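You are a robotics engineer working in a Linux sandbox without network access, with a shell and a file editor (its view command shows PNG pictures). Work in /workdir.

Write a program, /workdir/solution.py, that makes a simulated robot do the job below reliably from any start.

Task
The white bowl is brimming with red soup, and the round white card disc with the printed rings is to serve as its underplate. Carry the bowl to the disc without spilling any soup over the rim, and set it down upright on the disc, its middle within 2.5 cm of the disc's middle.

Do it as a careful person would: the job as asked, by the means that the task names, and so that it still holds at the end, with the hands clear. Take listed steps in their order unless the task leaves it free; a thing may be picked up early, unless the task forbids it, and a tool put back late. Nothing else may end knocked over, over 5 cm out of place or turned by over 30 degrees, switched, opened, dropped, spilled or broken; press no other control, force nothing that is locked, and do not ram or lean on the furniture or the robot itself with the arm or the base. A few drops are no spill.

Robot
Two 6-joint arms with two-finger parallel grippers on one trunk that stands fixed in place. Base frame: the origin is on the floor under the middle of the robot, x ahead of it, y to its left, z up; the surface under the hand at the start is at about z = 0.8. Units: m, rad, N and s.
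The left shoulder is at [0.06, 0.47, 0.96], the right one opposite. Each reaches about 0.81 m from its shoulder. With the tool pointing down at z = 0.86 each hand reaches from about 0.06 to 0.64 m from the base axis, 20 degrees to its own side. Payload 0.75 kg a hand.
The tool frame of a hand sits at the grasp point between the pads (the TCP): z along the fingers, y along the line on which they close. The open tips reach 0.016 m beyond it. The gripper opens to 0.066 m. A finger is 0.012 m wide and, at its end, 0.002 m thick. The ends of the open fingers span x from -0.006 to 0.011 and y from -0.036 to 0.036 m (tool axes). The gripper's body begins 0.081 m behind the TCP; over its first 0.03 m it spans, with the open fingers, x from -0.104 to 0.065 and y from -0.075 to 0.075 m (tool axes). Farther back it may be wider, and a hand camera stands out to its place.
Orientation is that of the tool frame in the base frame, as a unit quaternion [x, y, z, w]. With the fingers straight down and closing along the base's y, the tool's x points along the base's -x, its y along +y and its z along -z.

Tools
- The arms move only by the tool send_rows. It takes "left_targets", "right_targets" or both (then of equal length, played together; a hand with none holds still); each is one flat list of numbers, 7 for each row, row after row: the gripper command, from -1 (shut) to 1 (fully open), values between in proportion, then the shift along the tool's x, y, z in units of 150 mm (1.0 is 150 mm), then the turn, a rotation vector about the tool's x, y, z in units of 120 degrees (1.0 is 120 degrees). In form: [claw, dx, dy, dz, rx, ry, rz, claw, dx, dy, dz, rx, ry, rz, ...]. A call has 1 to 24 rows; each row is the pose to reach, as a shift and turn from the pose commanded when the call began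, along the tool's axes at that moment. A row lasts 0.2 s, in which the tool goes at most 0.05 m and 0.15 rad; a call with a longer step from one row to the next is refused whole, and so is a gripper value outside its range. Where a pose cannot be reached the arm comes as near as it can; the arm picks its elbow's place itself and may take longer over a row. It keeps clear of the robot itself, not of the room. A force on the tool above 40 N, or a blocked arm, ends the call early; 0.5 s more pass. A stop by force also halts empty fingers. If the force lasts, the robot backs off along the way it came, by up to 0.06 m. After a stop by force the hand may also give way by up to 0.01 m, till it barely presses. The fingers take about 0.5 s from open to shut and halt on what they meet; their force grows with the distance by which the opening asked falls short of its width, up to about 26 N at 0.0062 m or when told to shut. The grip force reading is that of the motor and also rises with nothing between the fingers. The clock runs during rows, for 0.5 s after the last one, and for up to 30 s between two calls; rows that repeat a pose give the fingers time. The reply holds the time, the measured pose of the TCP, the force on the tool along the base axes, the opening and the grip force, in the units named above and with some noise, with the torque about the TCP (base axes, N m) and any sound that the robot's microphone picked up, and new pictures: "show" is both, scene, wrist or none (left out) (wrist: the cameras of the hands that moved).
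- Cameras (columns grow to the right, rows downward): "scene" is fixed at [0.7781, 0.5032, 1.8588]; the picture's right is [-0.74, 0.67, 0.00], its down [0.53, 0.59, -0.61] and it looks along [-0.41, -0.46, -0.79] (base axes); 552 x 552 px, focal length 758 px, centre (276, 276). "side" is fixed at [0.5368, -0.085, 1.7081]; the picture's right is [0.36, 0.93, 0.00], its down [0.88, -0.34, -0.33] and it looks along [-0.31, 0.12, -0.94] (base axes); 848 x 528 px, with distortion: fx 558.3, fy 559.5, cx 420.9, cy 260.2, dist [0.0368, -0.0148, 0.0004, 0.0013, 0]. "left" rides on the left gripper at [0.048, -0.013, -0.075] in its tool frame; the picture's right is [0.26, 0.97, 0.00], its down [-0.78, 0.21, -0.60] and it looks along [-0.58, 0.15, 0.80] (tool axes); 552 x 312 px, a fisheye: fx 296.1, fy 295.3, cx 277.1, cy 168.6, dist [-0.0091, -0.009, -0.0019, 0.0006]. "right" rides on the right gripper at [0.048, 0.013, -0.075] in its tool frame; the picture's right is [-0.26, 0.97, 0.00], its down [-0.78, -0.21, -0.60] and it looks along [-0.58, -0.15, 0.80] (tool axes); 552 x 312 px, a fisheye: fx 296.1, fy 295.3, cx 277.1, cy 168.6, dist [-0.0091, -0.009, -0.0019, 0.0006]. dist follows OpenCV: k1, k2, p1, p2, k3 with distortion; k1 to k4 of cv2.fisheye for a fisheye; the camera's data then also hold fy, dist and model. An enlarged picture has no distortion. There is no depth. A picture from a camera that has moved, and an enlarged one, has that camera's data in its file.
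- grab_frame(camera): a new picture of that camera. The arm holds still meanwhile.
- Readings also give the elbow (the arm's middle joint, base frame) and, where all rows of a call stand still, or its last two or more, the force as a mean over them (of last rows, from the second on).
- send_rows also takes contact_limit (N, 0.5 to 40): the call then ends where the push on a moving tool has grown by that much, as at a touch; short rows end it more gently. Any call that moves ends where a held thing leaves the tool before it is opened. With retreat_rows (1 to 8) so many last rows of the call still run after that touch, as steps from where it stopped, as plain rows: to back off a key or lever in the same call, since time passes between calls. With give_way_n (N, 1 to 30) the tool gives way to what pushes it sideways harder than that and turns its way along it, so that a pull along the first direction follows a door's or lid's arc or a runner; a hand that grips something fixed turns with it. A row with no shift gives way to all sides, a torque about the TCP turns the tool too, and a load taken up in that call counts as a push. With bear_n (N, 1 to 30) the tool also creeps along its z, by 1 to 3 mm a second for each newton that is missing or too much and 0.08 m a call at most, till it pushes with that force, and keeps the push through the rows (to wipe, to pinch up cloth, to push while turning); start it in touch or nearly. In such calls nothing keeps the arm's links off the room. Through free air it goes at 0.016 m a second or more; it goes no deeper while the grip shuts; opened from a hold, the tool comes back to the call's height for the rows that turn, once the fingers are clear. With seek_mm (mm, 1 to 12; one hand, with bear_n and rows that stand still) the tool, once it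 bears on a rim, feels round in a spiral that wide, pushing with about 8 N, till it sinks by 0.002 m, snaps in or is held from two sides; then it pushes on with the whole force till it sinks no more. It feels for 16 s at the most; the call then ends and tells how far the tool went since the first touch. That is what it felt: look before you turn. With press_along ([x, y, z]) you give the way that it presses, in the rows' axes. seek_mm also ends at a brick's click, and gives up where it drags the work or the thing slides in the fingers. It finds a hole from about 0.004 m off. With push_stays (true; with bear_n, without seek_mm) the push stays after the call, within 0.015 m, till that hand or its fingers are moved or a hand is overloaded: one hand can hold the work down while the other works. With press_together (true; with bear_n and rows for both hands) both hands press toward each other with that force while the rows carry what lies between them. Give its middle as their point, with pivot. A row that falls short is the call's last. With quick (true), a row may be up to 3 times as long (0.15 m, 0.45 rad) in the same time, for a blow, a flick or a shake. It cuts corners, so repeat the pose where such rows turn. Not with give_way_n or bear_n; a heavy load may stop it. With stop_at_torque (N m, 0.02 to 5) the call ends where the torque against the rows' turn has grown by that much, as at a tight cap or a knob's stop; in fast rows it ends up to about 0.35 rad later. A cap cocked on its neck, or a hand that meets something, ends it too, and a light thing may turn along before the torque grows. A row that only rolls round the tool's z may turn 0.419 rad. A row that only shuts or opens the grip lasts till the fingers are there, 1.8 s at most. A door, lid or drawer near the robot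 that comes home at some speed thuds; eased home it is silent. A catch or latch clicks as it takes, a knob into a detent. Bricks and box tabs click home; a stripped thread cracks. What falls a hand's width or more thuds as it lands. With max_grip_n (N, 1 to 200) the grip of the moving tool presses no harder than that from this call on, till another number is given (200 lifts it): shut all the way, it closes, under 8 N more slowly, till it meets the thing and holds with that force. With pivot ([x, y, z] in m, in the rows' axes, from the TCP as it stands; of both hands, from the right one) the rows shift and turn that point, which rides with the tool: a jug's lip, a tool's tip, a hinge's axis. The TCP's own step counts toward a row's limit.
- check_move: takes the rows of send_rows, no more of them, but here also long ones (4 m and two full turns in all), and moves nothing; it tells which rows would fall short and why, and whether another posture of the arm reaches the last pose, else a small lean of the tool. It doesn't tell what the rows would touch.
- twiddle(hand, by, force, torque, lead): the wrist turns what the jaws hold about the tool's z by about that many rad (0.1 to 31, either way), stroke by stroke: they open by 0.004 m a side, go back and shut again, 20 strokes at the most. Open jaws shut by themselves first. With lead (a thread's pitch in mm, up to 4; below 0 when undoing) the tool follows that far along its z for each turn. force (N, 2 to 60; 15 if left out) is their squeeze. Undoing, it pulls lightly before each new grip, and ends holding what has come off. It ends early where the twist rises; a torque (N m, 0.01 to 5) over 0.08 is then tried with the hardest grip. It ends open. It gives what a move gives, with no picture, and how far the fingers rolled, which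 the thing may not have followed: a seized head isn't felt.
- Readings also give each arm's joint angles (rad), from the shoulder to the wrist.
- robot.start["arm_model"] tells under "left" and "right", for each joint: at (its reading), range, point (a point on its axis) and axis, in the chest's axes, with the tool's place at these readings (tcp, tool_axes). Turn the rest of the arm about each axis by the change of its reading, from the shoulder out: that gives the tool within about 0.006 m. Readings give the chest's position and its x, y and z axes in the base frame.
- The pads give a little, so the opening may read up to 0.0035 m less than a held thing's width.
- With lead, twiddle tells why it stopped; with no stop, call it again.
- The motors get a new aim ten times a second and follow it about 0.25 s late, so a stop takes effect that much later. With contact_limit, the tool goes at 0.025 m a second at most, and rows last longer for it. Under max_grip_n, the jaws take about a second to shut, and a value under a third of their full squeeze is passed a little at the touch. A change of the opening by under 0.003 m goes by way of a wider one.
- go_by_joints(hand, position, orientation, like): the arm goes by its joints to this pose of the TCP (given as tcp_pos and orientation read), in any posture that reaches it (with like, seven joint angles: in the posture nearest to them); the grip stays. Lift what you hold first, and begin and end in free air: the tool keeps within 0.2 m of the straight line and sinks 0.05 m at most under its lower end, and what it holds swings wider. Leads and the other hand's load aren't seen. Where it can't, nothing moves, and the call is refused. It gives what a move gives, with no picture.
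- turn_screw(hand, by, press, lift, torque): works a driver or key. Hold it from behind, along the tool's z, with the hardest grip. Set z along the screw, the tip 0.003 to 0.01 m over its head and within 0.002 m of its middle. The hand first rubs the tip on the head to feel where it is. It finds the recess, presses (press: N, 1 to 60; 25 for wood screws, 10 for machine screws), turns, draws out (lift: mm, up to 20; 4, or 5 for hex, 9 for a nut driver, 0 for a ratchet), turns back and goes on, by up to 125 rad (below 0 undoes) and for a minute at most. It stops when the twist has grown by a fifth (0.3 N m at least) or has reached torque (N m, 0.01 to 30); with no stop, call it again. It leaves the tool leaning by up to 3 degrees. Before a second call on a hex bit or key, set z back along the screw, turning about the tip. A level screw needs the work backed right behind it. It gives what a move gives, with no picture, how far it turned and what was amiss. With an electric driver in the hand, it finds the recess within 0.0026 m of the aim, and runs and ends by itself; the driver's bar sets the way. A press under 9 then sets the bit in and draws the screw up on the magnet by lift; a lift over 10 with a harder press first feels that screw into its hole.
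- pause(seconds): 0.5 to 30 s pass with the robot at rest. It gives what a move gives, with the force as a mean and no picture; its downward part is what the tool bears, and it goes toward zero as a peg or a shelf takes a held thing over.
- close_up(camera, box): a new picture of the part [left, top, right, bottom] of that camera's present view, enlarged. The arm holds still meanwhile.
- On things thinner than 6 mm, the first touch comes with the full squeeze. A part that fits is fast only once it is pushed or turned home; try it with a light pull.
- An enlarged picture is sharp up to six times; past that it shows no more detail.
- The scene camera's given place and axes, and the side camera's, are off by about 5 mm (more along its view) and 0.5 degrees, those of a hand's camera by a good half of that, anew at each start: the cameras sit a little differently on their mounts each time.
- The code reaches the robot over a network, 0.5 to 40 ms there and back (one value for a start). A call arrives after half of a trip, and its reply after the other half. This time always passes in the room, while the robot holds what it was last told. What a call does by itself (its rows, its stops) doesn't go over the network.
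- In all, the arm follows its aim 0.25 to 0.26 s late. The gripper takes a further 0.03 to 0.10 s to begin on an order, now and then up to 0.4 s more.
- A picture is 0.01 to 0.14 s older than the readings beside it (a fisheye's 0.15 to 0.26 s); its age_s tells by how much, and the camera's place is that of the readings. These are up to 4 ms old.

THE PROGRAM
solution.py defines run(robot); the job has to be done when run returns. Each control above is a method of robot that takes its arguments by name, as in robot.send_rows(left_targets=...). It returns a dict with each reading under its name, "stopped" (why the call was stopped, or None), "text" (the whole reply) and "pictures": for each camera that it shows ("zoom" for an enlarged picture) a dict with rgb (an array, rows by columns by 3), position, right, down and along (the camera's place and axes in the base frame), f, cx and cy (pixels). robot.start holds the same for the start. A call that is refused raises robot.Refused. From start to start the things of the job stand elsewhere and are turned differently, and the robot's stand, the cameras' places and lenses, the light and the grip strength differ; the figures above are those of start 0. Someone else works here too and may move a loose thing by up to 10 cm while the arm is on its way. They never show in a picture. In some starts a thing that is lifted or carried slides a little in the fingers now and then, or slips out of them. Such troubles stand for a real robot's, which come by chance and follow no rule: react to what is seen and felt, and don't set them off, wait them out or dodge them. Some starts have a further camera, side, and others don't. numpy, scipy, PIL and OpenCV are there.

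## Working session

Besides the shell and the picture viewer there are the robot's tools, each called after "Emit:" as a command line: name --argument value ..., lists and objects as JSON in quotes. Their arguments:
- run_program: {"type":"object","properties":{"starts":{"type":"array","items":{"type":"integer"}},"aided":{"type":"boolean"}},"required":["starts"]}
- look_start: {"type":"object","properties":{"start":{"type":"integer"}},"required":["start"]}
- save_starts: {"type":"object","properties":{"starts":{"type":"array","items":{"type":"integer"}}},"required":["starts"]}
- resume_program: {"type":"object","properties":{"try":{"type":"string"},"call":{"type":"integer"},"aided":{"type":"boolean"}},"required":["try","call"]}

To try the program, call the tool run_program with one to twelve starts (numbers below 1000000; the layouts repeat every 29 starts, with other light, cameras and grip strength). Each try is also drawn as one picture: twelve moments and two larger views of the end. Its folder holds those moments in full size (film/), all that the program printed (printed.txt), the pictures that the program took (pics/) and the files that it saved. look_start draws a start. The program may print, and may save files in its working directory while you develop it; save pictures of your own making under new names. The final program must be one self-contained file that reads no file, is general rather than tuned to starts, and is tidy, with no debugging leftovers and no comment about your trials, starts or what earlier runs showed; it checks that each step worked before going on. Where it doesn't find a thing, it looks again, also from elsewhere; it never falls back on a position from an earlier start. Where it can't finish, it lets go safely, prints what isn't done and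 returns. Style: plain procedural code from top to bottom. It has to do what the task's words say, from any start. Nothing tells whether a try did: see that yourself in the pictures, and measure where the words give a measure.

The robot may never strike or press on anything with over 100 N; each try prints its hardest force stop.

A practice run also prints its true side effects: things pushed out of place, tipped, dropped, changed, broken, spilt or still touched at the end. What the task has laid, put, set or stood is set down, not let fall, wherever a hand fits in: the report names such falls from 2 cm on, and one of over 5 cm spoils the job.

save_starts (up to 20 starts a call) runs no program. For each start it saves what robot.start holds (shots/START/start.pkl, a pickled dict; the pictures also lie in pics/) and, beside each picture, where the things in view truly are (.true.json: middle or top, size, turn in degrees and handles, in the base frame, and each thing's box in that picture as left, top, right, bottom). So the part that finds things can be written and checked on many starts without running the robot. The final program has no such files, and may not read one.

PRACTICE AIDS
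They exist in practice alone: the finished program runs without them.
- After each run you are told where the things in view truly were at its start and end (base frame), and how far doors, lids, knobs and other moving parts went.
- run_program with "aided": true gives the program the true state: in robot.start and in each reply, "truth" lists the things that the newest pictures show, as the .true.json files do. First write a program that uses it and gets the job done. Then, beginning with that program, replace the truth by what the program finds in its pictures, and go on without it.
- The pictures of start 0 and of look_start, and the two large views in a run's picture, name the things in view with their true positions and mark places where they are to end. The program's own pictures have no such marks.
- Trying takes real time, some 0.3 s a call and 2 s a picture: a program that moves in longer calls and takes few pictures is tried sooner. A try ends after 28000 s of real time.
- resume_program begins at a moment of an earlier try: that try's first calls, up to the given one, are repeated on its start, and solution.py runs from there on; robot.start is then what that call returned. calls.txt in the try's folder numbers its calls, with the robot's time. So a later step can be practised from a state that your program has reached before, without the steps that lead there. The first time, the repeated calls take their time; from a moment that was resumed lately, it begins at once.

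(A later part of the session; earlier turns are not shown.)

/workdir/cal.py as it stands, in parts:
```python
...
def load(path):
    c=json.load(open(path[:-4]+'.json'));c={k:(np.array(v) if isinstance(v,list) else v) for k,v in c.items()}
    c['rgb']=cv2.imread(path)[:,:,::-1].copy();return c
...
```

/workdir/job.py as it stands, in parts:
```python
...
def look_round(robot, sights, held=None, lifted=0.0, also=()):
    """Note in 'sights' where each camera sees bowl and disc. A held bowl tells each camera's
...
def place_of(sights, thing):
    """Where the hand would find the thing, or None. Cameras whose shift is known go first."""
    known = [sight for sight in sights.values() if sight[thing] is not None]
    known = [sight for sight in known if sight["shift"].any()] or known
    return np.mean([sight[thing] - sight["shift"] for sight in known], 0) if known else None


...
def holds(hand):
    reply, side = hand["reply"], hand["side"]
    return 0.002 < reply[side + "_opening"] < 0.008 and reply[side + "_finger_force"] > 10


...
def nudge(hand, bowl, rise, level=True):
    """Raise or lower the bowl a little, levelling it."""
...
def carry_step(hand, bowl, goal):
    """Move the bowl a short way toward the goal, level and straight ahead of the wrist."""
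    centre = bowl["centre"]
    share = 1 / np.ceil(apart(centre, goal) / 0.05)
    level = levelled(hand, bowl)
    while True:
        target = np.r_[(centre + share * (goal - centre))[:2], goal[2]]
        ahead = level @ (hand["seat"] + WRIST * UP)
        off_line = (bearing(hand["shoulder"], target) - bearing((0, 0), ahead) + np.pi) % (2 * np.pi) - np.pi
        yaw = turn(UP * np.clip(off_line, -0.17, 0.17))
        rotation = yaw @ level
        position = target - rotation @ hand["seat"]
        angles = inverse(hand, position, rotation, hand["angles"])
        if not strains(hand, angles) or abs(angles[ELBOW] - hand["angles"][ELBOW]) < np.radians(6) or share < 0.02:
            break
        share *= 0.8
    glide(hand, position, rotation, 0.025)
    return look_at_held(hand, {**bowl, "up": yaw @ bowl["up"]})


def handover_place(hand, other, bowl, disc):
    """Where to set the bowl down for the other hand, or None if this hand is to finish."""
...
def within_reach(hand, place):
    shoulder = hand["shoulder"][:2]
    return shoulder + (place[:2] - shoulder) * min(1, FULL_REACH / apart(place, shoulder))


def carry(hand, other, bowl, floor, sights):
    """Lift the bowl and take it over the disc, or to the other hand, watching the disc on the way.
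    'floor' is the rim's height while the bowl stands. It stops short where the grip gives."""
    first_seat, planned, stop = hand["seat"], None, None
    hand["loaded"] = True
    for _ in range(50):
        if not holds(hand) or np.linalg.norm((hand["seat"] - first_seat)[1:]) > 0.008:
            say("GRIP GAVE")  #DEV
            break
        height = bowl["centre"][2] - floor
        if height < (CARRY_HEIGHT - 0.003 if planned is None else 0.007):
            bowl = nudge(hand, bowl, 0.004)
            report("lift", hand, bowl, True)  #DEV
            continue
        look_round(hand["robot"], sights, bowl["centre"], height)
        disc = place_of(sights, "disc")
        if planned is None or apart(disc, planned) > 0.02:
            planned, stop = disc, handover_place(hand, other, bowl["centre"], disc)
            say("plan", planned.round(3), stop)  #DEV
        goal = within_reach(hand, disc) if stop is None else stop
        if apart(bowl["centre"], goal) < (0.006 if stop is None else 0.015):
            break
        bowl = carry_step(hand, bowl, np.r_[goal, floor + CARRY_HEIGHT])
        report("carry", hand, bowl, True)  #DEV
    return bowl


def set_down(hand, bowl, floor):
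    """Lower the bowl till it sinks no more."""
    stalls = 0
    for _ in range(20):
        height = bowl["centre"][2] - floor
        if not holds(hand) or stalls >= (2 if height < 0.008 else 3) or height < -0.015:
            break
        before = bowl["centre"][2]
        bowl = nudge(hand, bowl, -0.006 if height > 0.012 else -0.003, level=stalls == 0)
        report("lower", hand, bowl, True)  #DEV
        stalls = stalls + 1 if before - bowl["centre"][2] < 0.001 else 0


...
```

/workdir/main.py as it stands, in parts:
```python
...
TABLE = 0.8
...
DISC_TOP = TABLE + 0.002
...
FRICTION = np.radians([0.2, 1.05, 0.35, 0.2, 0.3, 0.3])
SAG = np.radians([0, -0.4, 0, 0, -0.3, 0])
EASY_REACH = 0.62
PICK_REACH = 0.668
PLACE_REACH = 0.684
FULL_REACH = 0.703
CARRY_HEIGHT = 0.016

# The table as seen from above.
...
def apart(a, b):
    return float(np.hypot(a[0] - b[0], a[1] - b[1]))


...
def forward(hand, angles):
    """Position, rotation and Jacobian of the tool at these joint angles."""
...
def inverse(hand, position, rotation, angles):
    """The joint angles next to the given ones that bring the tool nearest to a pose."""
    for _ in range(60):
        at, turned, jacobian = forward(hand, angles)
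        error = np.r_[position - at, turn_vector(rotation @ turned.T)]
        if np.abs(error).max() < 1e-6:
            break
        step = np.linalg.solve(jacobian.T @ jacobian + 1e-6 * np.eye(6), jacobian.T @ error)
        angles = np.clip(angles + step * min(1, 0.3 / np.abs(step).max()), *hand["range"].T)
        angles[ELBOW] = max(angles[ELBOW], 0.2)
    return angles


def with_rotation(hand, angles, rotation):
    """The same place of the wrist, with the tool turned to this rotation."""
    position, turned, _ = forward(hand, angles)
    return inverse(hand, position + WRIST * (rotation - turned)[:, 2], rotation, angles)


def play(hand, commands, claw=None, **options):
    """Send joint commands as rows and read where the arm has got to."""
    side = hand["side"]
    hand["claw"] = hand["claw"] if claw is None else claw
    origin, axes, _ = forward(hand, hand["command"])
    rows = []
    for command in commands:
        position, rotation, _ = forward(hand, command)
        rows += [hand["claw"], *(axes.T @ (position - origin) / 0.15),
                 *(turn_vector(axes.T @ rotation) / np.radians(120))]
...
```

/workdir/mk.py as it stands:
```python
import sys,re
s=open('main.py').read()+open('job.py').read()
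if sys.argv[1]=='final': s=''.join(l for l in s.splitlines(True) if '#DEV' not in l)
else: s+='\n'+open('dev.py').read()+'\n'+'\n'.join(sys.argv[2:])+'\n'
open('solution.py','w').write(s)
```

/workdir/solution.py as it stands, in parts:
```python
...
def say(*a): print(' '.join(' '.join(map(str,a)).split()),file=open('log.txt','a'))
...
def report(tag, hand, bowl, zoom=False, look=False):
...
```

View /workdir/v/pm.png

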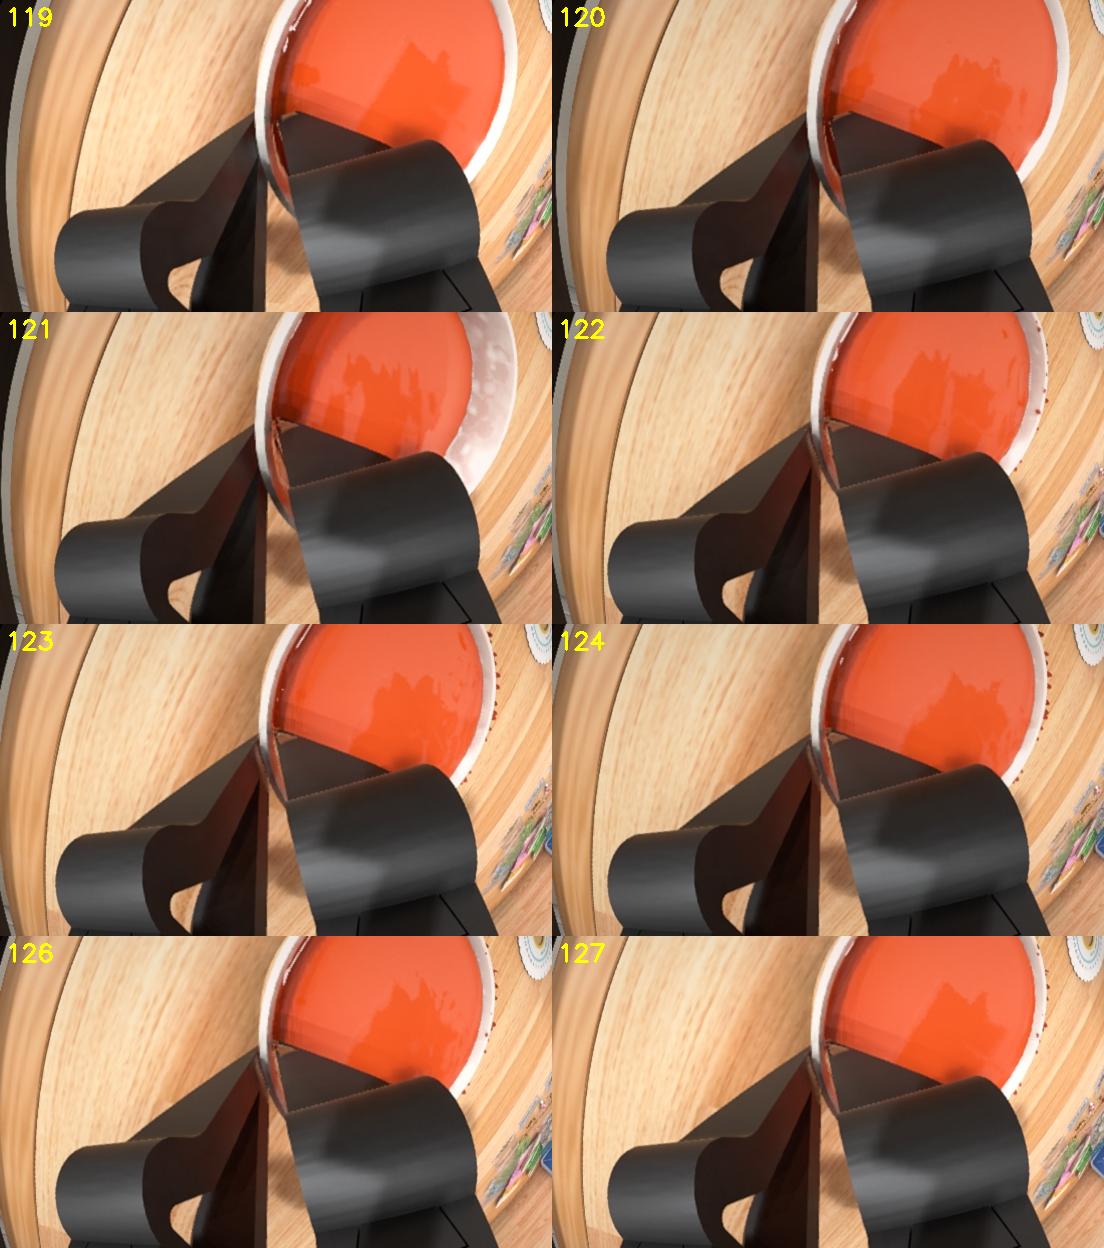

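```bash
cd /workdir && cp solution_dev_023.py solution.py && ls shots/*/pics/*side*.png | wc -l; ls shots | wc -l; python3 - <<'E'
import pickle,glob,numpy as np
def loadlog(d):
    f=open(d+'/log.pkl','rb');L=[]
    while True:
        try: L.append(pickle.load(f))
        except EOFError: return L
for d in sorted(glob.glob('runs/02[123]*')):
    L=loadlog(d);o=[];floor=None
    for tag,r,B,H,t in L:
        if tag=='down': floor=B['centre'][2];
        if tag=='held':
            if o: print(d[5:],*o)
            o=[H['side'][0]]
        if tag in('held','lift','carry') and t:
            h=(B['centre'][2]-floor)*1e3;T=t['centre'][2]*1e3-825.7
            if tag=='carry': o+=['%.0f(%+.0f)'%(T,T-h)]
            elif tag=='lift': o[1:]=['L%.0f(%+.0f)'%(T,T-h)]
    print(d[5:],*o)
E
```

```text
40
40
021_start1 r L15(-1) 10(-1) 15(-0) 15(-1) 11(-1) 15(-0) 16(-0)
021_start1 l L14(+0) 16(+0) 16(+1) 18(+1) 16(+0)
021_start16 l L19(+2) 16(+2) 16(+2)
021_start17 r L17(-1) 13(+0) 15(+0)
021_start17 l L14(-1) 15(-1) 15(-1) 11(-0) 11(-1) 12(-0) 13(-1) 9(-0)
022_start11 r L12(-2) 0(-2)
022_start11 r L12(-1) 1(-1)
022_start11 r L16(-0) 12(-0) 14(-0) 14(-0) 15(-1)
022_start11 l L17(+1) 14(+1) 18(+2) 18(+2)
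022_start14 l L15(-1) 13(-0)
022_start14 l L19(-1) 11(-1) 15(+0) 16(+1) 16(+1)
022_start20 r L19(+2) 14(+1) 17(+1) 16(+1) 16(+1) 15(+1) 15(+1) 15(+0) 14(+0) 16(+1) 17(+0)
022_start21 l L17(+1) 16(+1) 18(+2) 17(+1) 16(+2) 18(+1) 14(+2) 20(+1)
022_start23 r L17(+1) 14(+1) 16(+1) 17(+1) 17(+2)
022_start23 l L13(-0) 15(-0) 16(+0) 15(-0)
022_start3 l L14(+0) 17(-1) 12(-1) 14(-0) 14(+0) 16(-2) 13(-1)
022_start37 r L14(+1) 14(+1) 11(+1) 16(+2) 17(+3)
022_start37 l L14(-0) 12(-0) 16(-0) 17(-0)
022_start8 r L16(+1) 11(+2) 17(+2) 18(+2) 16(+2)
022_start8 l L17(+1) 15(+0) 17(+1) 16(+2)
023_start12 l L17(+1) 14(+1) 0(+0)
023_start12 l L14(+1) 14(+0) 17(+0) 17(+0) 14(+1)
023_start13 l L15(+1) 13(+1) 18(+1) 16(+1) 16(-0)
023_start15 l L14(+1) 22(+2) 18(+2) 16(+2) 16(+2) 19(+2) 18(+3)
023_start18 l L14(-1) 13(+1) 16(+2) 20(+3) 16(+4) 19(+5)
023_start19 r L1(-1)
023_start19 r L18(-0) 12(+0) 9(-2) 15(+1) 16(+0) 14(+1) 17(+1) 16(+1) 14(+2)
023_start22 r L14(+1) 12(+0) 18(+1)
023_start22 l L18(-1) 12(-0) 14(-1) 16(+0)
023_start24 l L13(-1) 11(-0) 17(-1) 14(-1) 13(-1)
023_start25 r L15(+2) 12(+2) 19(+3) 17(+2) 17(+3)
023_start25 l L15(+1) 14(+0) 13(+0) 16(+0)
023_start26 r L12(-1) 11(-1) 14(-1) 14(-2) 12(-2)
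023_start26 l L11(-2) 13(-2) 14(-4) 13(-4) 12(-4) 12(-4)
023_start27 r L15(-1) 11(-1) 14(-1) 14(-0) 14(+0) 15(-0)
023_start28 l L19(+0) 18(+1) 20(+3) 20(+3) 21(+4)
023_start9 l L13(-0) 13(+1) 16(+0) 15(+0) 17(-0) 15(-0) 15(-0)
```

```bash
cd /workdir && cat > an1.py <<'E'
import pickle,glob,sys,numpy as np
exec(open('main.py').read())
def loadlog(d):
    f=open(d+'/log.pkl','rb');L=[]
    while True:
        try: L.append(pickle.load(f))
        except EOFError: return L
rows=[]
for d in sorted(sum([glob.glob('runs/%s*'%a) for a in sys.argv[1:]],[])):
    L=loadlog(d);first=True;seen=set()
    for (tag0,r0,B0,H0,t0),(tag,r,B,H,t) in zip(L,L[1:]):
        if tag=='down': floor=B['centre'][2]
        if tag=='held': first=True;seen=set()
        if tag=='carry' and abs(H['seat'][2]-H0['seat'][2])<0.002:
            ch=H['angles']-H0['angles'];row=(ch>0).astype(int)
            pred=H0['lag'][row,np.arange(6)];act=H['command']-H['angles']
            p,R,J=forward(H,H['angles']);Jz=J[2]+np.cross(J[3:].T,R@H['seat'])[:,2]
            e=Jz*(pred-act)*1e3
            new=(row[1] not in seen and row[1]==1);seen.add(row[1])
            rows.append((first,new,*e[[1,2,4]],(B['centre'][2]-floor)*1e3,*np.degrees(ch[[1,2,4]]),np.degrees(H['angles'][2]),*np.degrees(H0['lag'][:,1]),np.degrees(act[1]),*np.degrees(H0['lag'][:,2]),np.degrees(act[2])))
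            if first: print(d[9:],H['side'][0],'first' if first else '','e',e[[1,2,4]].round(1),'h %.1f'%rows[-1][5],'ch',np.degrees(ch[[1,2,4]]).round(1),'el%.0f'%rows[-1][9],'sh',np.degrees(H0['lag'][:,1]).round(1),'->%.1f'%np.degrees(act[1]),'elb',np.degrees(H0['lag'][:,2]).round(1),'->%.1f'%np.degrees(act[2]))
            first=False
A=np.array(rows,float)
for nm,m in(('first',A[:,0]==1),('new down',(A[:,1]==1)),('rest',(A[:,0]==0)&(A[:,1]==0))):
    print(nm,m.sum(),'mean',A[m,2:6].mean(0).round(1),'sd',A[m,2:6].std(0).round(1),'h range',A[m,5].min().round(1),A[m,5].max().round(1))
pickle.dump(A,open('v/A.pkl','wb'))
E
python3 an1.py 021 022 023
```

```text
start1 r first e [-1.7 -3.3  0.7] h 11.4 ch [ 4.2 -4.9  1.1] el125 sh [-2.   0.5] ->0.3 elb [-0.1  0.5] ->-0.6
start1 l first e [ 3.5 -4.3  0.8] h 15.9 ch [-3.9  6.5 -2.8] el95 sh [-2.4  0.1] ->-2.0 elb [-0.   0.8] ->0.1
start16 l first e [ 1.6 -2.8 -0.7] h 13.8 ch [ 1.5 -2.4  1.6] el58 sh [-3.1 -0.2] ->-0.0 elb [-0.   0.8] ->-0.4
start17 r first e [-1.3 -0.3 -0.6] h 13.2 ch [ 1.5 -2.   0.5] el81 sh [-2.8 -0.2] ->-0.3 elb [0.1 1. ] ->0.1
start17 l first e [ 2.3 -1.7 -0.5] h 16.3 ch [ 2.9 -5.7  3. ] el67 sh [-2.9 -0.3] ->-0.1 elb [0.2 1.2] ->-0.0
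start11 r first e [ 0.1 -2.3 -0.7] h 12.8 ch [ 5.1 -6.9  2.5] el120 sh [-1.8  0.2] ->0.2 elb [-0.2  0.8] ->-0.5
start11 l first e [-1.1 -1.8  0.6] h 13.4 ch [-1.2  2.7 -1.7] el94 sh [-2.3  0.5] ->-2.4 elb [-0.2  0.5] ->0.2
start14 l first e [-2.7  0.5 -0. ] h 13.5 ch [-2.3  4.8 -2.9] el64 sh [-3.1 -0.3] ->-3.3 elb [-0.3  0.7] ->0.8
start14 l first e [ 0.6 -4.8  0.4] h 12.0 ch [-1.6  4.4 -2.7] el67 sh [-3. -0.] ->-2.9 elb [0.  1.1] ->0.4
start20 r first e [-0.5 -1.4 -0.7] h 13.1 ch [ 6.4 -7.1  1.4] el136 sh [-1.3  0.5] ->0.4 elb [-0.2  0.6] ->-0.5
start21 l first e [ 0.9 -1.3  0.1] h 14.9 ch [-0.4  1.  -1. ] el60 sh [-2.7 -0.2] ->-2.6 elb [0.1 0.4] ->0.2
start23 r first e [-1.1 -1.2 -0.3] h 13.3 ch [ 1.2 -1.5  0.4] el98 sh [-2.4  0.1] ->0.0 elb [0.1 0.9] ->-0.1
start23 l first e [ 2.4 -2.4 -0.6] h 15.5 ch [ 2.  -4.2  2.5] el74 sh [-2.9 -0.4] ->-0.2 elb [0.2 1.1] ->-0.2
start3 l first e [ 1.9  0.5 -0.7] h 18.1 ch [-0.5 -0.   0.6] el92 sh [-2.6  0.1] ->-2.4 elb [0.2 1.2] ->0.2
start37 r first e [-0.4 -2.  -0.6] h 13.2 ch [ 1.7 -2.9  0.9] el106 sh [-2.9 -0.8] ->-0.8 elb [-0.3  0.5] ->-0.7
start37 l first e [ 1.5 -5.3  0.3] h 12.5 ch [-0.5  1.1 -0.4] el84 sh [-2.6 -0. ] ->-2.5 elb [0.1 0.8] ->0.0
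start8 r first e [-3.1 -3.5 -0.1] h 9.2 ch [ 3.2 -4.4  1.8] el104 sh [-1.9  0.5] ->0.2 elb [-0.1  0.6] ->-0.6
start8 l first e [-0.2 -1.8  0. ] h 14.9 ch [-1.   2.2 -1.1] el84 sh [-2.7  0.1] ->-2.7 elb [0.1 0.5] ->0.3
start12 l first e [ 2.2 -4.  -0.6] h 13.7 ch [ 0.3 -0.2  0.5] el95 sh [-2.5 -0.1] ->0.2 elb [0.  0.8] ->-0.6
start12 l first e [-0.6 -1.5  0.1] h 14.0 ch [ 0.7 -1.4  0.9] el87 sh [-3.  -0.3] ->-0.3 elb [0.6 1.1] ->0.3
start13 l first e [-0.4 -2.  -1.1] h 12.1 ch [ 0.3 -0.7  1. ] el89 sh [-2.6  0.1] ->0.1 elb [-0.2  0.7] ->-0.5
start15 l first e [ 3.7 -0.3  1.1] h 20.2 ch [-4.9  8.  -4. ] el66 sh [-3. -0.] ->-2.7 elb [-0.1  0. ] ->-0.0
start18 l first e [-1.5 -1.5 -0.1] h 12.6 ch [ 0.8 -1.  -0.2] el99 sh [-2.3  0.2] ->0.1 elb [-0.2  0.5] ->-0.5
start19 r first e [-1.2 -1.9 -0.5] h 12.3 ch [ 7.4 -8.3  1.6] el129 sh [-1.4  0.6] ->0.4 elb [-0.1  0.6] ->-0.5
start22 r first e [ 0.6 -5.9  0.8] h 12.0 ch [ 1.7 -2.8  1.5] el90 sh [-2.5  0.1] ->0.2 elb [0.1 1. ] ->-0.8
start22 l first e [-2.  -1.4 -0.3] h 12.6 ch [ 1.  -0.7 -0.1] el74 sh [-3.  -0.2] ->-0.4 elb [0.4 1.5] ->0.2
start24 l first e [-1.9 -3.   0.7] h 11.4 ch [-1.4  2.8 -1.1] el90 sh [-2.3  0.2] ->-2.5 elb [-0.3  0.6] ->0.1
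start25 r first e [-3.  -2.1  0. ] h 10.4 ch [ 5.2 -7.4  2.8] el114 sh [-1.7  0.6] ->0.2 elb [-0.1  0.4] ->-0.4
start25 l first e [ 0.3 -2.  -0.5] h 13.8 ch [-1.   1.7 -0.4] el95 sh [-2.4  0. ] ->-2.3 elb [-0.1  0.6] ->0.3
start26 r first e [-2.2 -1.7  0.1] h 12.2 ch [ 6.3 -8.1  2.3] el130 sh [-1.4  0.9] ->0.5 elb [-0.2  0.4] ->-0.5
start26 l first e [ 3.1 -4.6  1.2] h 15.7 ch [-3.7  5.9 -3.1] el104 sh [-2.4 -0.1] ->-2.0 elb [0.  0.6] ->-0.1
start27 r first e [-1.5 -2.6 -0. ] h 12.0 ch [  7.3 -10.2   3.4] el116 sh [-1.9  0.4] ->0.2 elb [-0.1  0.8] ->-0.5
start28 l first e [ 2.3 -0.9 -0.5] h 16.9 ch [-6.2 12.  -6.1] el68 sh [-2.8 -0.2] ->-2.6 elb [-0.   0.5] ->0.4
start9 l first e [-0.4 -1.8 -1.1] h 12.3 ch [-0.9  1.3  0.8] el98 sh [-2.3 -0.1] ->-2.4 elb [0.1 0.9] ->0.6
first 34 mean [ 0.  -2.2 -0.1 13.6] sd [1.9 1.5 0.6 2.2] h range 9.2 20.2
new down 28 mean [-0.1 -2.2 -0.1 13.5] sd [1.8 1.3 0.6 1.8] h range 9.2 16.6
rest 97 mean [-0.4  0.8 -0.2 15.5] sd [2.1 2.7 0.8 1.5] h range 9.8 19.0
```

```bash
cd /workdir && cp main.py main_023.py && cp job.py job_023.py && python3 - <<'E'
s=open('main.py').read()
s=s.replace("CARRY_HEIGHT = 0.016\n","LOADED_SAG = np.radians([0, 0, -0.4, 0, 0, 0])\n\n# The carry. A bowl that slips from this height lands before it has tipped enough to spill.\nCARRY_HEIGHT = 0.008\nCARRY_STEP = 0.04\n")
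s=s.replace("""SAG = np.radians([0, -0.4, 0, 0, -0.3, 0])
EASY""","""SAG = np.radians([0, -0.4, 0, 0, -0.3, 0])
LOADED_SAG = np.radians([0, 0, -0.4, 0, 0, 0])
EASY""").replace("FULL_REACH = 0.703\nLOADED_SAG = np.radians([0, 0, -0.4, 0, 0, 0])\n","FULL_REACH = 0.703\n")
open('main.py','w').write(s)
s=open('job.py').read()
s=s.replace("apart(centre, goal) / 0.05)","apart(centre, goal) / CARRY_STEP)")
old=s[s.index("    for _ in range(50):\n"):s.index("def set_down")]
new='''    for _ in range(60):
        if not holds(hand) or np.linalg.norm((hand["seat"] - first_seat)[1:]) > 0.008:
            say("GRIP GAVE")  #DEV
            break
        height = bowl["centre"][2] - floor
        if height < (0.7 if planned is None else 0.4) * CARRY_HEIGHT:
            bowl = nudge(hand, bowl, 0.003)
            report("lift", hand, bowl, True)  #DEV
            continue
        if planned is None:
            hand["lag"] += LOADED_SAG
        look_round(hand["robot"], sights, bowl["centre"], height)
        disc = place_of(sights, "disc")
        if planned is None or apart(disc, planned) > 0.02:
            planned, stop = disc, handover_place(hand, other, bowl["centre"], disc)
            say("plan", planned.round(3), stop)  #DEV
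        goal = within_reach(hand, disc) if stop is None else stop
        if apart(bowl["centre"], goal) < (0.006 if stop is None else 0.015):
            break
        clearance = CARRY_HEIGHT + (DISC_TOP - TABLE if apart(bowl["centre"], disc) < 0.12 else 0)
        bowl = carry_step(hand, bowl, np.r_[goal, floor + clearance])
        report("carry", hand, bowl, True)  #DEV
    return bowl


'''
s=s.replace(old,new)
s=s.replace("(2 if height < 0.008 else 3)","(2 if height < 0.005 else 3)")
s=s.replace("-0.006 if height > 0.012 else -0.003","-0.003")
open('job.py','w').write(s)
E
sed -n 36,52p main.py; python3 mk.py dev && python3 -c "import ast;ast.parse(open('solution.py').read())"
```

```text
# The arms. Reaches are from the shoulder to the bowl's middle, seen from above.
JOINTS = [0, 1, 3, 4, 5, 6]
SHOULDER, ELBOW = 1, 2
FRICTION = np.radians([0.2, 1.05, 0.35, 0.2, 0.3, 0.3])
SAG = np.radians([0, -0.4, 0, 0, -0.3, 0])
LOADED_SAG = np.radians([0, 0, -0.4, 0, 0, 0])
EASY_REACH = 0.62
PICK_REACH = 0.668
PLACE_REACH = 0.684
FULL_REACH = 0.703

# The carry. A bowl that slips from this height lands before it has tipped enough to spill.
CARRY_HEIGHT = 0.008
CARRY_STEP = 0.04

# The table as seen from above.
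CELL = 0.002
```

Emit:
run_program --starts '[11,12,14,19,37,26]' --aided true

```text
start 11: the program ran to its end; ended at 251 s after 232 calls; force stops 0; side effects: none; picture: runs/027_start11/film.png
truly, at the start (base frame, m): bead bowl middle [0.369, -0.291, 0.826], turned -9.0 degrees; braiding disc middle [0.465, 0.094, 0.801], turned -115.0 degrees; steel bench block middle [0.545, -0.52, 0.81], turned -85.0 degrees; copper blank middle [0.615, -0.525, 0.801], turned -90.0 degrees; leather tag middle [0.662, -0.474, 0.801], turned -96.0 degrees; gift box lid middle [0.545, 0.305, 0.824], turned -86.0 degrees; rubber stamp middle [0.54, -0.63, 0.839], turned -10.0 degrees; gift box middle [0.545, 0.305, 0.815], turned -86.0 degrees; eye pin bag middle [0.718, -0.158, 0.801], turned -90.0 degrees; leather tag middle [0.7, -0.47, 0.801], turned -82.0 degrees
truly, at the end (base frame, m): bead bowl middle [0.47, 0.094, 0.827], turned 36.0 degrees; braiding disc middle [0.467, 0.092, 0.801], turned -115.0 degrees; spray bottle middle [0.305, 0.575, 0.935], turned -180.0 degrees; sponge middle [0.415, 0.575, 0.816]; gift box lid middle [0.545, 0.305, 0.824], turned -86.0 degrees; silver bangle middle [0.545, 0.48, 0.804], turned -90.0 degrees; measuring jug middle [0.335, 0.72, 0.872], turned 110.0 degrees; gift box middle [0.545, 0.305, 0.815], turned -86.0 degrees; steel bench block middle [0.545, -0.52, 0.81], turned -85.0 degrees; chasing hammer middle [0.273, -0.747, 0.812], turned 88.0 degrees; resin pendant middle [0.613, 0.423, 0.803], turned -30.0 degrees; order card middle [0.385, -0.685, 0.8], turned -87.0 degrees; rubber stamp middle [0.54, -0.63, 0.839], turned -10.0 degrees; silver ring middle [0.615, 0.48, 0.803],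 turned -90.0 degrees; copper blank middle [0.615, -0.525, 0.801], turned -90.0 degrees; copper wire reel middle [0.64, 0.335, 0.81], turned -90.0 degrees
truly, parts that move: eye pin bag zip turns from 0 (shut) to 80 (open) degrees: -0 at the start, -0 to -0 on the way, -0 at the end; dark bracelet last link turns from 0 (shut) to 100 (open) degrees: -0 at the start, -0 to -0 on the way, -0 at the end; tweezer leg turns from 0 (shut) to 8 (open) degrees: -0 at the start, -0 to -0 on the way, -0 at the end; head pin bag zip turns from 0 (shut) to 80 (open) degrees: -0 at the start, -0 to -0 on the way, -0 at the end; amber bracelet first link turns from 0 (shut) to 100 (open) degrees: -0 at the start, -0 to -0 on the way, -0 at the end
The bowl stands on the disc, about 3 mm from its middle.

start 12: the program ran to its end; ended at 106 s after 99 calls; force stops 0; side effects: none; picture: runs/027_start12/film.png
truly, at the start (base frame, m): bead bowl middle [0.38, 0.018, 0.826], turned -172.0 degrees; braiding disc middle [0.59, 0.157, 0.801], turned 36.0 degrees; crimp bead packet middle [0.695, -0.046, 0.802], turned -90.0 degrees; gift box lid middle [0.545, 0.355, 0.824], turned -86.0 degrees; eye pin bag middle [0.718, -0.108, 0.801], turned -90.0 degrees; crimp tube packet middle [0.703, 0.032, 0.804], turned -90.0 degrees; drop earring middle [0.72, -0.02, 0.806], turned -90.0 degrees; gift box middle [0.545, 0.355, 0.815], turned -86.0 degrees; toggle bar middle [0.731, -0.051, 0.802], turned -90.0 degrees; eye pin bag zip middle [0.738, -0.11, 0.801], turned to -0.0 degrees (shut 0.0, open 80.0); spray bottle trigger middle [0.342, 0.625, 1.025], turned to -0.0 degrees (shut 0.0, open 20.0); dark bracelet last link middle [0.745, -0.067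, 0.802], turned to -0.0 degrees (shut 0.0, open 100.0)
truly, at the end (base frame, m): bead bowl middle [0.592, 0.158, 0.827], turned -142.0 degrees; braiding disc middle [0.594, 0.155, 0.801], turned 36.0 degrees; gift box lid middle [0.545, 0.355, 0.824], turned -86.0 degrees; chasing hammer middle [0.273, -0.697, 0.812], turned 88.0 degrees; steel bench block middle [0.545, -0.47, 0.81], turned -85.0 degrees; gift box middle [0.545, 0.355, 0.815], turned -86.0 degrees; order card middle [0.385, -0.635, 0.8], turned -87.0 degrees; rubber stamp middle [0.54, -0.58, 0.839], turned -10.0 degrees; silver bangle middle [0.545, 0.53, 0.804], turned -90.0 degrees; resin pendant middle [0.613, 0.473, 0.803], turned -30.0 degrees; copper blank middle [0.615, -0.475, 0.801], turned -90.0 degrees; silver ring middle [0.615, 0.53, 0.803], turned -90.0 degrees; copper wire reel middle [0.64, 0.385, 0.81], turned -90.0 degrees
truly, parts that move: eye pin bag zip turns from 0 (shut) to 80 (open) degrees: -0 at the start, -0 to -0 on the way, -0 at the end; spray bottle trigger turns from 0 (shut) to 20 (open) degrees: -0 at the start, -0 to -0 on the way, -0 at the end; dark bracelet last link turns from 0 (shut) to 100 (open) degrees: -0 at the start, -0 to -0 on the way, -0 at the end; tweezer leg turns from 0 (shut) to 8 (open) degrees: -0 at the start, -0 to -0 on the way, -0 at the end; head pin bag zip turns from 0 (shut) to 80 (open) degrees: -0 at the start, -0 to -0 on the way, -0 at the end; amber bracelet first link turns from 0 (shut) to 100 (open) degrees: -0 at the start, -0 to -0 on the way, -0 at the end; amber bracelet second link turns from 0 (shut) to 100 (open) degrees: -0 at the start, -0 to -0 on the way, -0 at the end
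The bowl stands on the disc, about 0 mm from its middle.

start 14: the program ran to its end; ended at 108 s after 102 calls; force stops 0; side effects: none; picture: runs/027_start14/film.png
truly, at the start (base frame, m): bead bowl middle [0.455, -0.067, 0.826], turned 11.0 degrees; braiding disc middle [0.571, 0.071, 0.801], turned 52.0 degrees; gift box lid middle [0.595, 0.355, 0.824], turned -86.0 degrees; gift box middle [0.595, 0.355, 0.815], turned -86.0 degrees; dip dish middle [0.705, 0.3, 0.815], turned -90.0 degrees
truly, at the end (base frame, m): bead bowl middle [0.572, 0.069, 0.827], turned 37.0 degrees; braiding disc middle [0.573, 0.069, 0.801], turned 52.0 degrees; spray bottle middle [0.355, 0.625, 0.935], turned 180.0 degrees; chasing hammer middle [0.323, -0.697, 0.812], turned 88.0 degrees; sponge middle [0.465, 0.625, 0.816]; order card middle [0.435, -0.635, 0.8], turned -87.0 degrees; gift box lid middle [0.595, 0.355, 0.824], turned -86.0 degrees; steel bench block middle [0.595, -0.47, 0.81], turned -85.0 degrees; gift box middle [0.595, 0.355, 0.815], turned -86.0 degrees; rubber stamp middle [0.59, -0.58, 0.839], turned -10.0 degrees; silver bangle middle [0.595, 0.53, 0.804], turned -90.0 degrees; measuring jug middle [0.385, 0.77, 0.872], turned 110.0 degrees
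truly, parts that move: spray bottle trigger turns from 0 (shut) to 20 (open) degrees: -0 at the start, -0 to -0 on the way, -0 at the end; tweezer leg turns from 0 (shut) to 8 (open) degrees: -0 at the start, -0 to -0 on the way, -0 at the end; dark bracelet last link turns from 0 (shut) to 100 (open) degrees: -0 at the start, -0 to -0 on the way, -0 at the end; eye pin bag zip turns from 0 (shut) to 80 (open) degrees: -0 at the start, -0 to -0 on the way, -0 at the end; head pin bag zip turns from 0 (shut) to 80 (open) degrees: -0 at the start, -0 to -0 on the way, -0 at the end
The bowl stands on the disc, about 3 mm from its middle.

start 19: the program ran to its end; ended at 115 s after 110 calls; force stops 0; side effects: none; picture: runs/027_start19/film.png
truly, at the start (base frame, m): bead bowl middle [0.322, -0.203, 0.826], turned -87.0 degrees; braiding disc middle [0.502, 0.033, 0.801], turned -71.0 degrees; steel bench block middle [0.545, -0.52, 0.81], turned -85.0 degrees; copper blank middle [0.615, -0.525, 0.801], turned -90.0 degrees; leather tag middle [0.662, -0.474, 0.801], turned -96.0 degrees; gift box lid middle [0.545, 0.305, 0.824], turned -86.0 degrees; gift box middle [0.545, 0.305, 0.815], turned -86.0 degrees; rubber stamp middle [0.54, -0.63, 0.839], turned -10.0 degrees; leather tag middle [0.7, -0.47, 0.801], turned -82.0 degrees; eye pin bag middle [0.718, -0.158, 0.801], turned -90.0 degrees; dip dish middle [0.655, 0.25, 0.815], turned -90.0 degrees; lid middle [0.825, -0.39, 0.889], turned -90.0 degrees; crimp tube packet middle [0.703, -0.018, 0.804], turned -90.0 degrees; eye pin bag zip middle [0.738, -0.16, 0.801], turned to -0.0 degrees (shut 0.0, open 80.0); crimp bead packet middle [0.695, -0.096, 0.802], turned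 -90.0 degrees; green bag zip middle [0.769, -0.187, 0.809], turned to -0.0 degrees (shut 0.0, open 80.0)
truly, at the end (base frame, m): bead bowl middle [0.507, 0.032, 0.827], turned -85.0 degrees; braiding disc middle [0.503, 0.033, 0.801], turned -71.0 degrees; spray bottle trigger middle [0.342, 0.575, 1.025], turned to -0.0 degrees (shut 0.0, open 20.0); spray bottle middle [0.305, 0.575, 0.935], turned -180.0 degrees; sponge middle [0.415, 0.575, 0.816]; gift box lid middle [0.545, 0.305, 0.824], turned -86.0 degrees; measuring jug middle [0.335, 0.72, 0.872], turned 110.0 degrees; silver bangle middle [0.545, 0.48, 0.804], turned -90.0 degrees; steel bench block middle [0.545, -0.52, 0.81], turned -85.0 degrees; gift box middle [0.545, 0.305, 0.815], turned -86.0 degrees; chasing hammer middle [0.273, -0.747, 0.812], turned 88.0 degrees; order card middle [0.385, -0.685, 0.8], turned -87.0 degrees; rubber stamp middle [0.54, -0.63, 0.839], turned -10.0 degrees; resin pendant middle [0.613, 0.423, 0.803], turned -30.0 degrees; silver ring middle [0.615, 0.48, 0.803], turned -90.0 degrees; copper blank middle [0.615, -0.525, 0.801], turned -90.0 degrees
truly, parts that move: eye pin bag zip turns from 0 (shut) to 80 (open) degrees: -0 at the start, -0 to -0 on the way, -0 at the end; green bag zip turns from 0 (shut) to 80 (open) degrees: -0 at the start, -0 to -0 on the way, -0 at the end; spray bottle trigger turns from 0 (shut) to 20 (open) degrees: -0 at the start, -0 to -0 on the way, -0 at the end; dark bracelet last link turns from 0 (shut) to 100 (open) degrees: -0 at the start, -0 to -0 on the way, -0 at the end; tweezer leg turns from 0 (shut) to 8 (open) degrees: -0 at the start, -0 to -0 on the way, -0 at the end; head pin bag zip turns from 0 (shut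) to 80 (open) degrees: -0 at the start, -0 to -0 on the way, -0 at the end
The bowl stands on the disc, about 5 mm from its middle.

start 37: the program ran to its end; ended at 296 s after 262 calls; force stops 0; side effects: none; picture: runs/027_start37/film.png
truly, at the start (base frame, m): bead bowl middle [0.449, -0.158, 0.826], turned -83.0 degrees; braiding disc middle [0.504, 0.073, 0.801], turned 33.0 degrees; ink pad middle [0.39, -0.735, 0.808], turned 0.0 degrees; chasing hammer middle [0.273, -0.647, 0.812], turned 88.0 degrees; order card middle [0.385, -0.585, 0.8], turned -87.0 degrees; kitchen scale tare button middle [0.504, -0.755, 0.819], slid to -0.0 (shut 0.0, open 0.002); kitchen scale middle [0.59, -0.7, 0.809], turned -90.0 degrees; rubber stamp middle [0.54, -0.53, 0.839], turned -10.0 degrees
truly, at the end (base frame, m): bead bowl middle [0.504, 0.071, 0.827], turned -77.0 degrees; braiding disc middle [0.507, 0.069, 0.801], turned 32.0 degrees; spray bottle trigger middle [0.342, 0.675, 1.025], turned to -0.0 degrees (shut 0.0, open 20.0); spray bottle middle [0.305, 0.675, 0.935], turned -180.0 degrees; chasing hammer middle [0.273, -0.647, 0.812], turned 88.0 degrees; order card middle [0.385, -0.585, 0.8], turned -87.0 degrees; gift box lid middle [0.545, 0.405, 0.824], turned -86.0 degrees; rubber stamp middle [0.54, -0.53, 0.839], turned -10.0 degrees; steel bench block middle [0.545, -0.42, 0.81], turned -85.0 degrees; gift box middle [0.545, 0.405, 0.815], turned -86.0 degrees; sponge middle [0.415, 0.675, 0.816]; copper blank middle [0.615, -0.425, 0.801], turned -90.0 degrees; copper wire reel middle [0.64, 0.435, 0.81], turned -90.0 degrees; ink pad middle [0.39, -0.735, 0.808], turned 0.0 degrees; dip dish middle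 [0.655, 0.35, 0.815], turned -90.0 degrees; silver ring middle [0.615, 0.58, 0.803], turned -90.0 degrees
truly, parts that move: kitchen scale tare button slides from 0 (shut) to 2 (open) mm: -0 at the start, -0 to -0 on the way, -0 at the end; spray bottle trigger turns from 0 (shut) to 20 (open) degrees: -0 at the start, -0 to -0 on the way, -0 at the end; eye pin bag zip turns from 0 (shut) to 80 (open) degrees: -0 at the start, -0 to -0 on the way, -0 at the end; dark bracelet last link turns from 0 (shut) to 100 (open) degrees: -0 at the start, -0 to -0 on the way, -0 at the end; earring hook turns from 0 (shut) to 80 (open) degrees: 0 at the start, 0 to 0 on the way, 0 at the end; tweezer leg turns from 0 (shut) to 8 (open) degrees: -0 at the start, -0 to -0 on the way, -0 at the end
The bowl stands on the disc, about 2 mm from its middle.

start 26: the program ran to its end; ended at 174 s after 167 calls; force stops 0; side effects: none; picture: runs/027_start26/film.png
truly, at the start (base frame, m): bead bowl middle [0.297, -0.178, 0.826], turned -27.0 degrees; braiding disc middle [0.446, 0.168, 0.801], turned 12.0 degrees; gift box lid middle [0.545, 0.405, 0.824], turned -86.0 degrees; gift box middle [0.545, 0.405, 0.815], turned -86.0 degrees; dip dish middle [0.655, 0.35, 0.815], turned -90.0 degrees; steel bench block middle [0.545, -0.42, 0.81], turned -85.0 degrees; tweezers middle [0.712, 0.207, 0.803], turned -90.0 degrees; crimp tube packet middle [0.703, 0.082, 0.804], turned -90.0 degrees; tweezer leg middle [0.723, 0.209, 0.803], turned to -0.0 degrees (shut 0.0, open 8.0); copper wire reel middle [0.64, 0.435, 0.81], turned -90.0 degrees; head pin bag middle [0.731, 0.155, 0.803], turned -90.0 degrees; crimp bead packet middle [0.695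, 0.004, 0.802], turned -90.0 degrees; drop earring middle [0.72, 0.029, 0.806], turned -90.0 degrees
truly, at the end (base frame, m): bead bowl middle [0.447, 0.17, 0.827], turned -1.0 degrees; braiding disc middle [0.449, 0.167, 0.801], turned 12.0 degrees; chasing hammer middle [0.273, -0.647, 0.812], turned 88.0 degrees; gift box lid middle [0.545, 0.405, 0.824], turned -86.0 degrees; order card middle [0.385, -0.585, 0.8], turned -87.0 degrees; gift box middle [0.545, 0.405, 0.815], turned -86.0 degrees; rubber stamp middle [0.54, -0.53, 0.839], turned -10.0 degrees; steel bench block middle [0.545, -0.42, 0.81], turned -85.0 degrees; silver bangle middle [0.545, 0.58, 0.804], turned -90.0 degrees; copper blank middle [0.615, -0.425, 0.801], turned -90.0 degrees; resin pendant middle [0.613, 0.523, 0.803], turned -30.0 degrees; copper wire reel middle [0.64, 0.435, 0.81], turned -90.0 degrees; silver ring middle [0.615, 0.58, 0.803], turned -90.0 degrees; dip dish middle [0.655, 0.35, 0.815], turned -90.0 degrees; ink pad middle [0.39, -0.735, 0.808], turned 0.0 degrees
truly, parts that move: tweezer leg turns from 0 (shut) to 8 (open) degrees: -0 at the start, -0 to -0 on the way, -0 at the end; eye pin bag zip turns from 0 (shut) to 80 (open) degrees: -0 at the start, -0 to -0 on the way, -0 at the end; dark bracelet last link turns from 0 (shut) to 100 (open) degrees: -0 at the start, -0 to -0 on the way, -0 at the end; head pin bag zip turns from 0 (shut) to 80 (open) degrees: -0 at the start, -0 to -0 on the way, -0 at the end
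The bowl stands on the disc, about 1 mm from its middle.
```

```bash
cd /workdir && python3 sm.py 027; cat > hs.py <<'E'
import pickle,glob,sys,numpy as np
def loadlog(d):
    f=open(d+'/log.pkl','rb');L=[]
    while True:
        try: L.append(pickle.load(f))
        except EOFError: return L
for d in sorted(sum([glob.glob('runs/%s*'%a) for a in sys.argv[1:]],[])):
    L=loadlog(d);o=[];floor=None;ps=None
    for tag,r,B,H,t in L:
        if tag=='down': floor=B['centre'][2];
        if tag=='held':
            if o: print(d[5:],*o)
            o=[H['side'][0]];ps=H['seat']
        if tag in('lift','carry','lower'):
            h=(B['centre'][2]-floor)*1e3;T=t['centre'][2]*1e3-825.7 if t else np.nan
            ds=(H['seat']-ps)[2]*1e3;ps=H['seat']
            o+=[{'lift':'^','carry':'','lower':'v'}[tag]+('%.0f'%T if t else '~%.0f'%h)+('(%+.0f)'%(T-h) if tag=='carry' and t else '')+('[SLID%.0f]'%ds if ds>2.5 else '')]
    print(d[5:],*o)
E
python3 hs.py 027
```

```text
027_start11 t1/0 l1/1 h1/0 [r op3.4/33 cx5.1 el140] t1/1 l0/2 h0/0 [r op3.8/33 cx4.2 el140] t-2/0 l0/1 h-1/1 [l op4.5/33 cx7.6 el87] esttilt1.3 Fmax26 elmin87 nmin29/29 tilt2 z5..12 downs3 STOPPED*1 GRIP GAVE*1 plan*2 miss 394.5,386.7,133.7,3.3
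027_start12 t1/4 l0/1 h1/1 [l op3.5/31 cx1.3 el95] esttilt1.3 Fmax20 elmin77 nmin31/31 tilt2 z6..10 downs1 plan*1 miss 252.9,0.4
027_start14 t-1/2 l0/0 h0/1 [l op4.0/22 cx5.6 el58] esttilt1.4 Fmax32 elmin58 nmin38/39 tilt2 z7..12 downs4 plan*1 miss 179.4,3.2
027_start19 t0/1 l1/1 h0/1 [r op5.3/33 cx2.2 el138] esttilt1.4 Fmax27 elmin55 nmin33/32 tilt2 z6..10 downs1 plan*1 miss 298.0,4.5
027_start26 t-3/2 l0/1 h-2/1 [r op4.5/33 cx-1.2 el138] t0/6 l1/1 h0/0 [l op4.5/33 cx2.1 el96] esttilt1.3 Fmax20 elmin96 nmin27/29 tilt3 z3..7 downs2 plan*2 miss 377.0,197.7,0.6
027_start37 t-2/1 l-4/1 h-4/2 [r op4.1/33 cx-4.5 el109] t0/1 l-1/2 h2/4 [r op4.3/33 cx2.1 el105] t4/1 l1/1 h0/0 [l op3.6/33 cx1.4 el82] t-4/3 l0/1 h0/1 [l op3.7/34 cx5.7 el82] esttilt2.2 Fmax23 elmin81 nmin24/29 tilt2 z0..16 downs5 STOPPED*2 refits*2 GRIP GAVE*2 plan*4 miss 239.1,207.4,132.5,32.2,1.7
027_start11 r ^1 ^2 ^4 ^3[SLID7] v0 v0 v0
027_start11 r ^0 ^3 ^4 5(-1) 6(-1) 6(-1) 5(-1) 6(-1) 6(-1) 5(-1) v1 v0 v0
027_start11 l ^0 ^1 ^2 ^4 ^5 ^6 ^11 8(+2) 11(+1) 12(+2) 12(+2) v7 v4 v1 v1 v1
027_start12 l ^0 ^0 ^1 ^3 ^6 ^9 7(-0) 10(+1) 6(-0) 8(-0) 10(+0) 8(-0) 9(-0) v2 v2 v1
027_start14 l ^0 ^0 ^1 ^2 ^4 ^6 7(+1) 10(+1) 12(+1) 12(+2) 11(+2) v8 v5 v2 v2 v1
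027_start19 r ^0 ^1 ^2 ^5 ^6 8(-0) 6(-0) 9(+1) 7(+0) 7(+1) 10(+1) 10(+1) 9(+1) 7(+1) v3 v1 v1 v1
027_start26 r ^0 ^2 ^6 6(-1) 6(-1) 6(-2) 5(-1) 6(-0) v3 v0 v0 v0
027_start26 l ^0 ^0 ^1 ^3 3(-3) 6(-3) 5(-4) 7(-4) 6(-4) 6(-4) v2 v1 v1
027_start37 r ^0 ^0 ^1 ^3 ^5 ^10 0(+1)[SLID8] v0 v0
027_start37 r ^2 ^6 16(+1) 9(+1) 9(+1) v6 v1 v0 v0
027_start37 l ^2 ^5 0(-1) ^3 6(-2)[SLID7] 2(-1) v1 v1 v1
027_start37 l ^1 ^4 ^4 ^6 8(+1) v1 v1 v1
```

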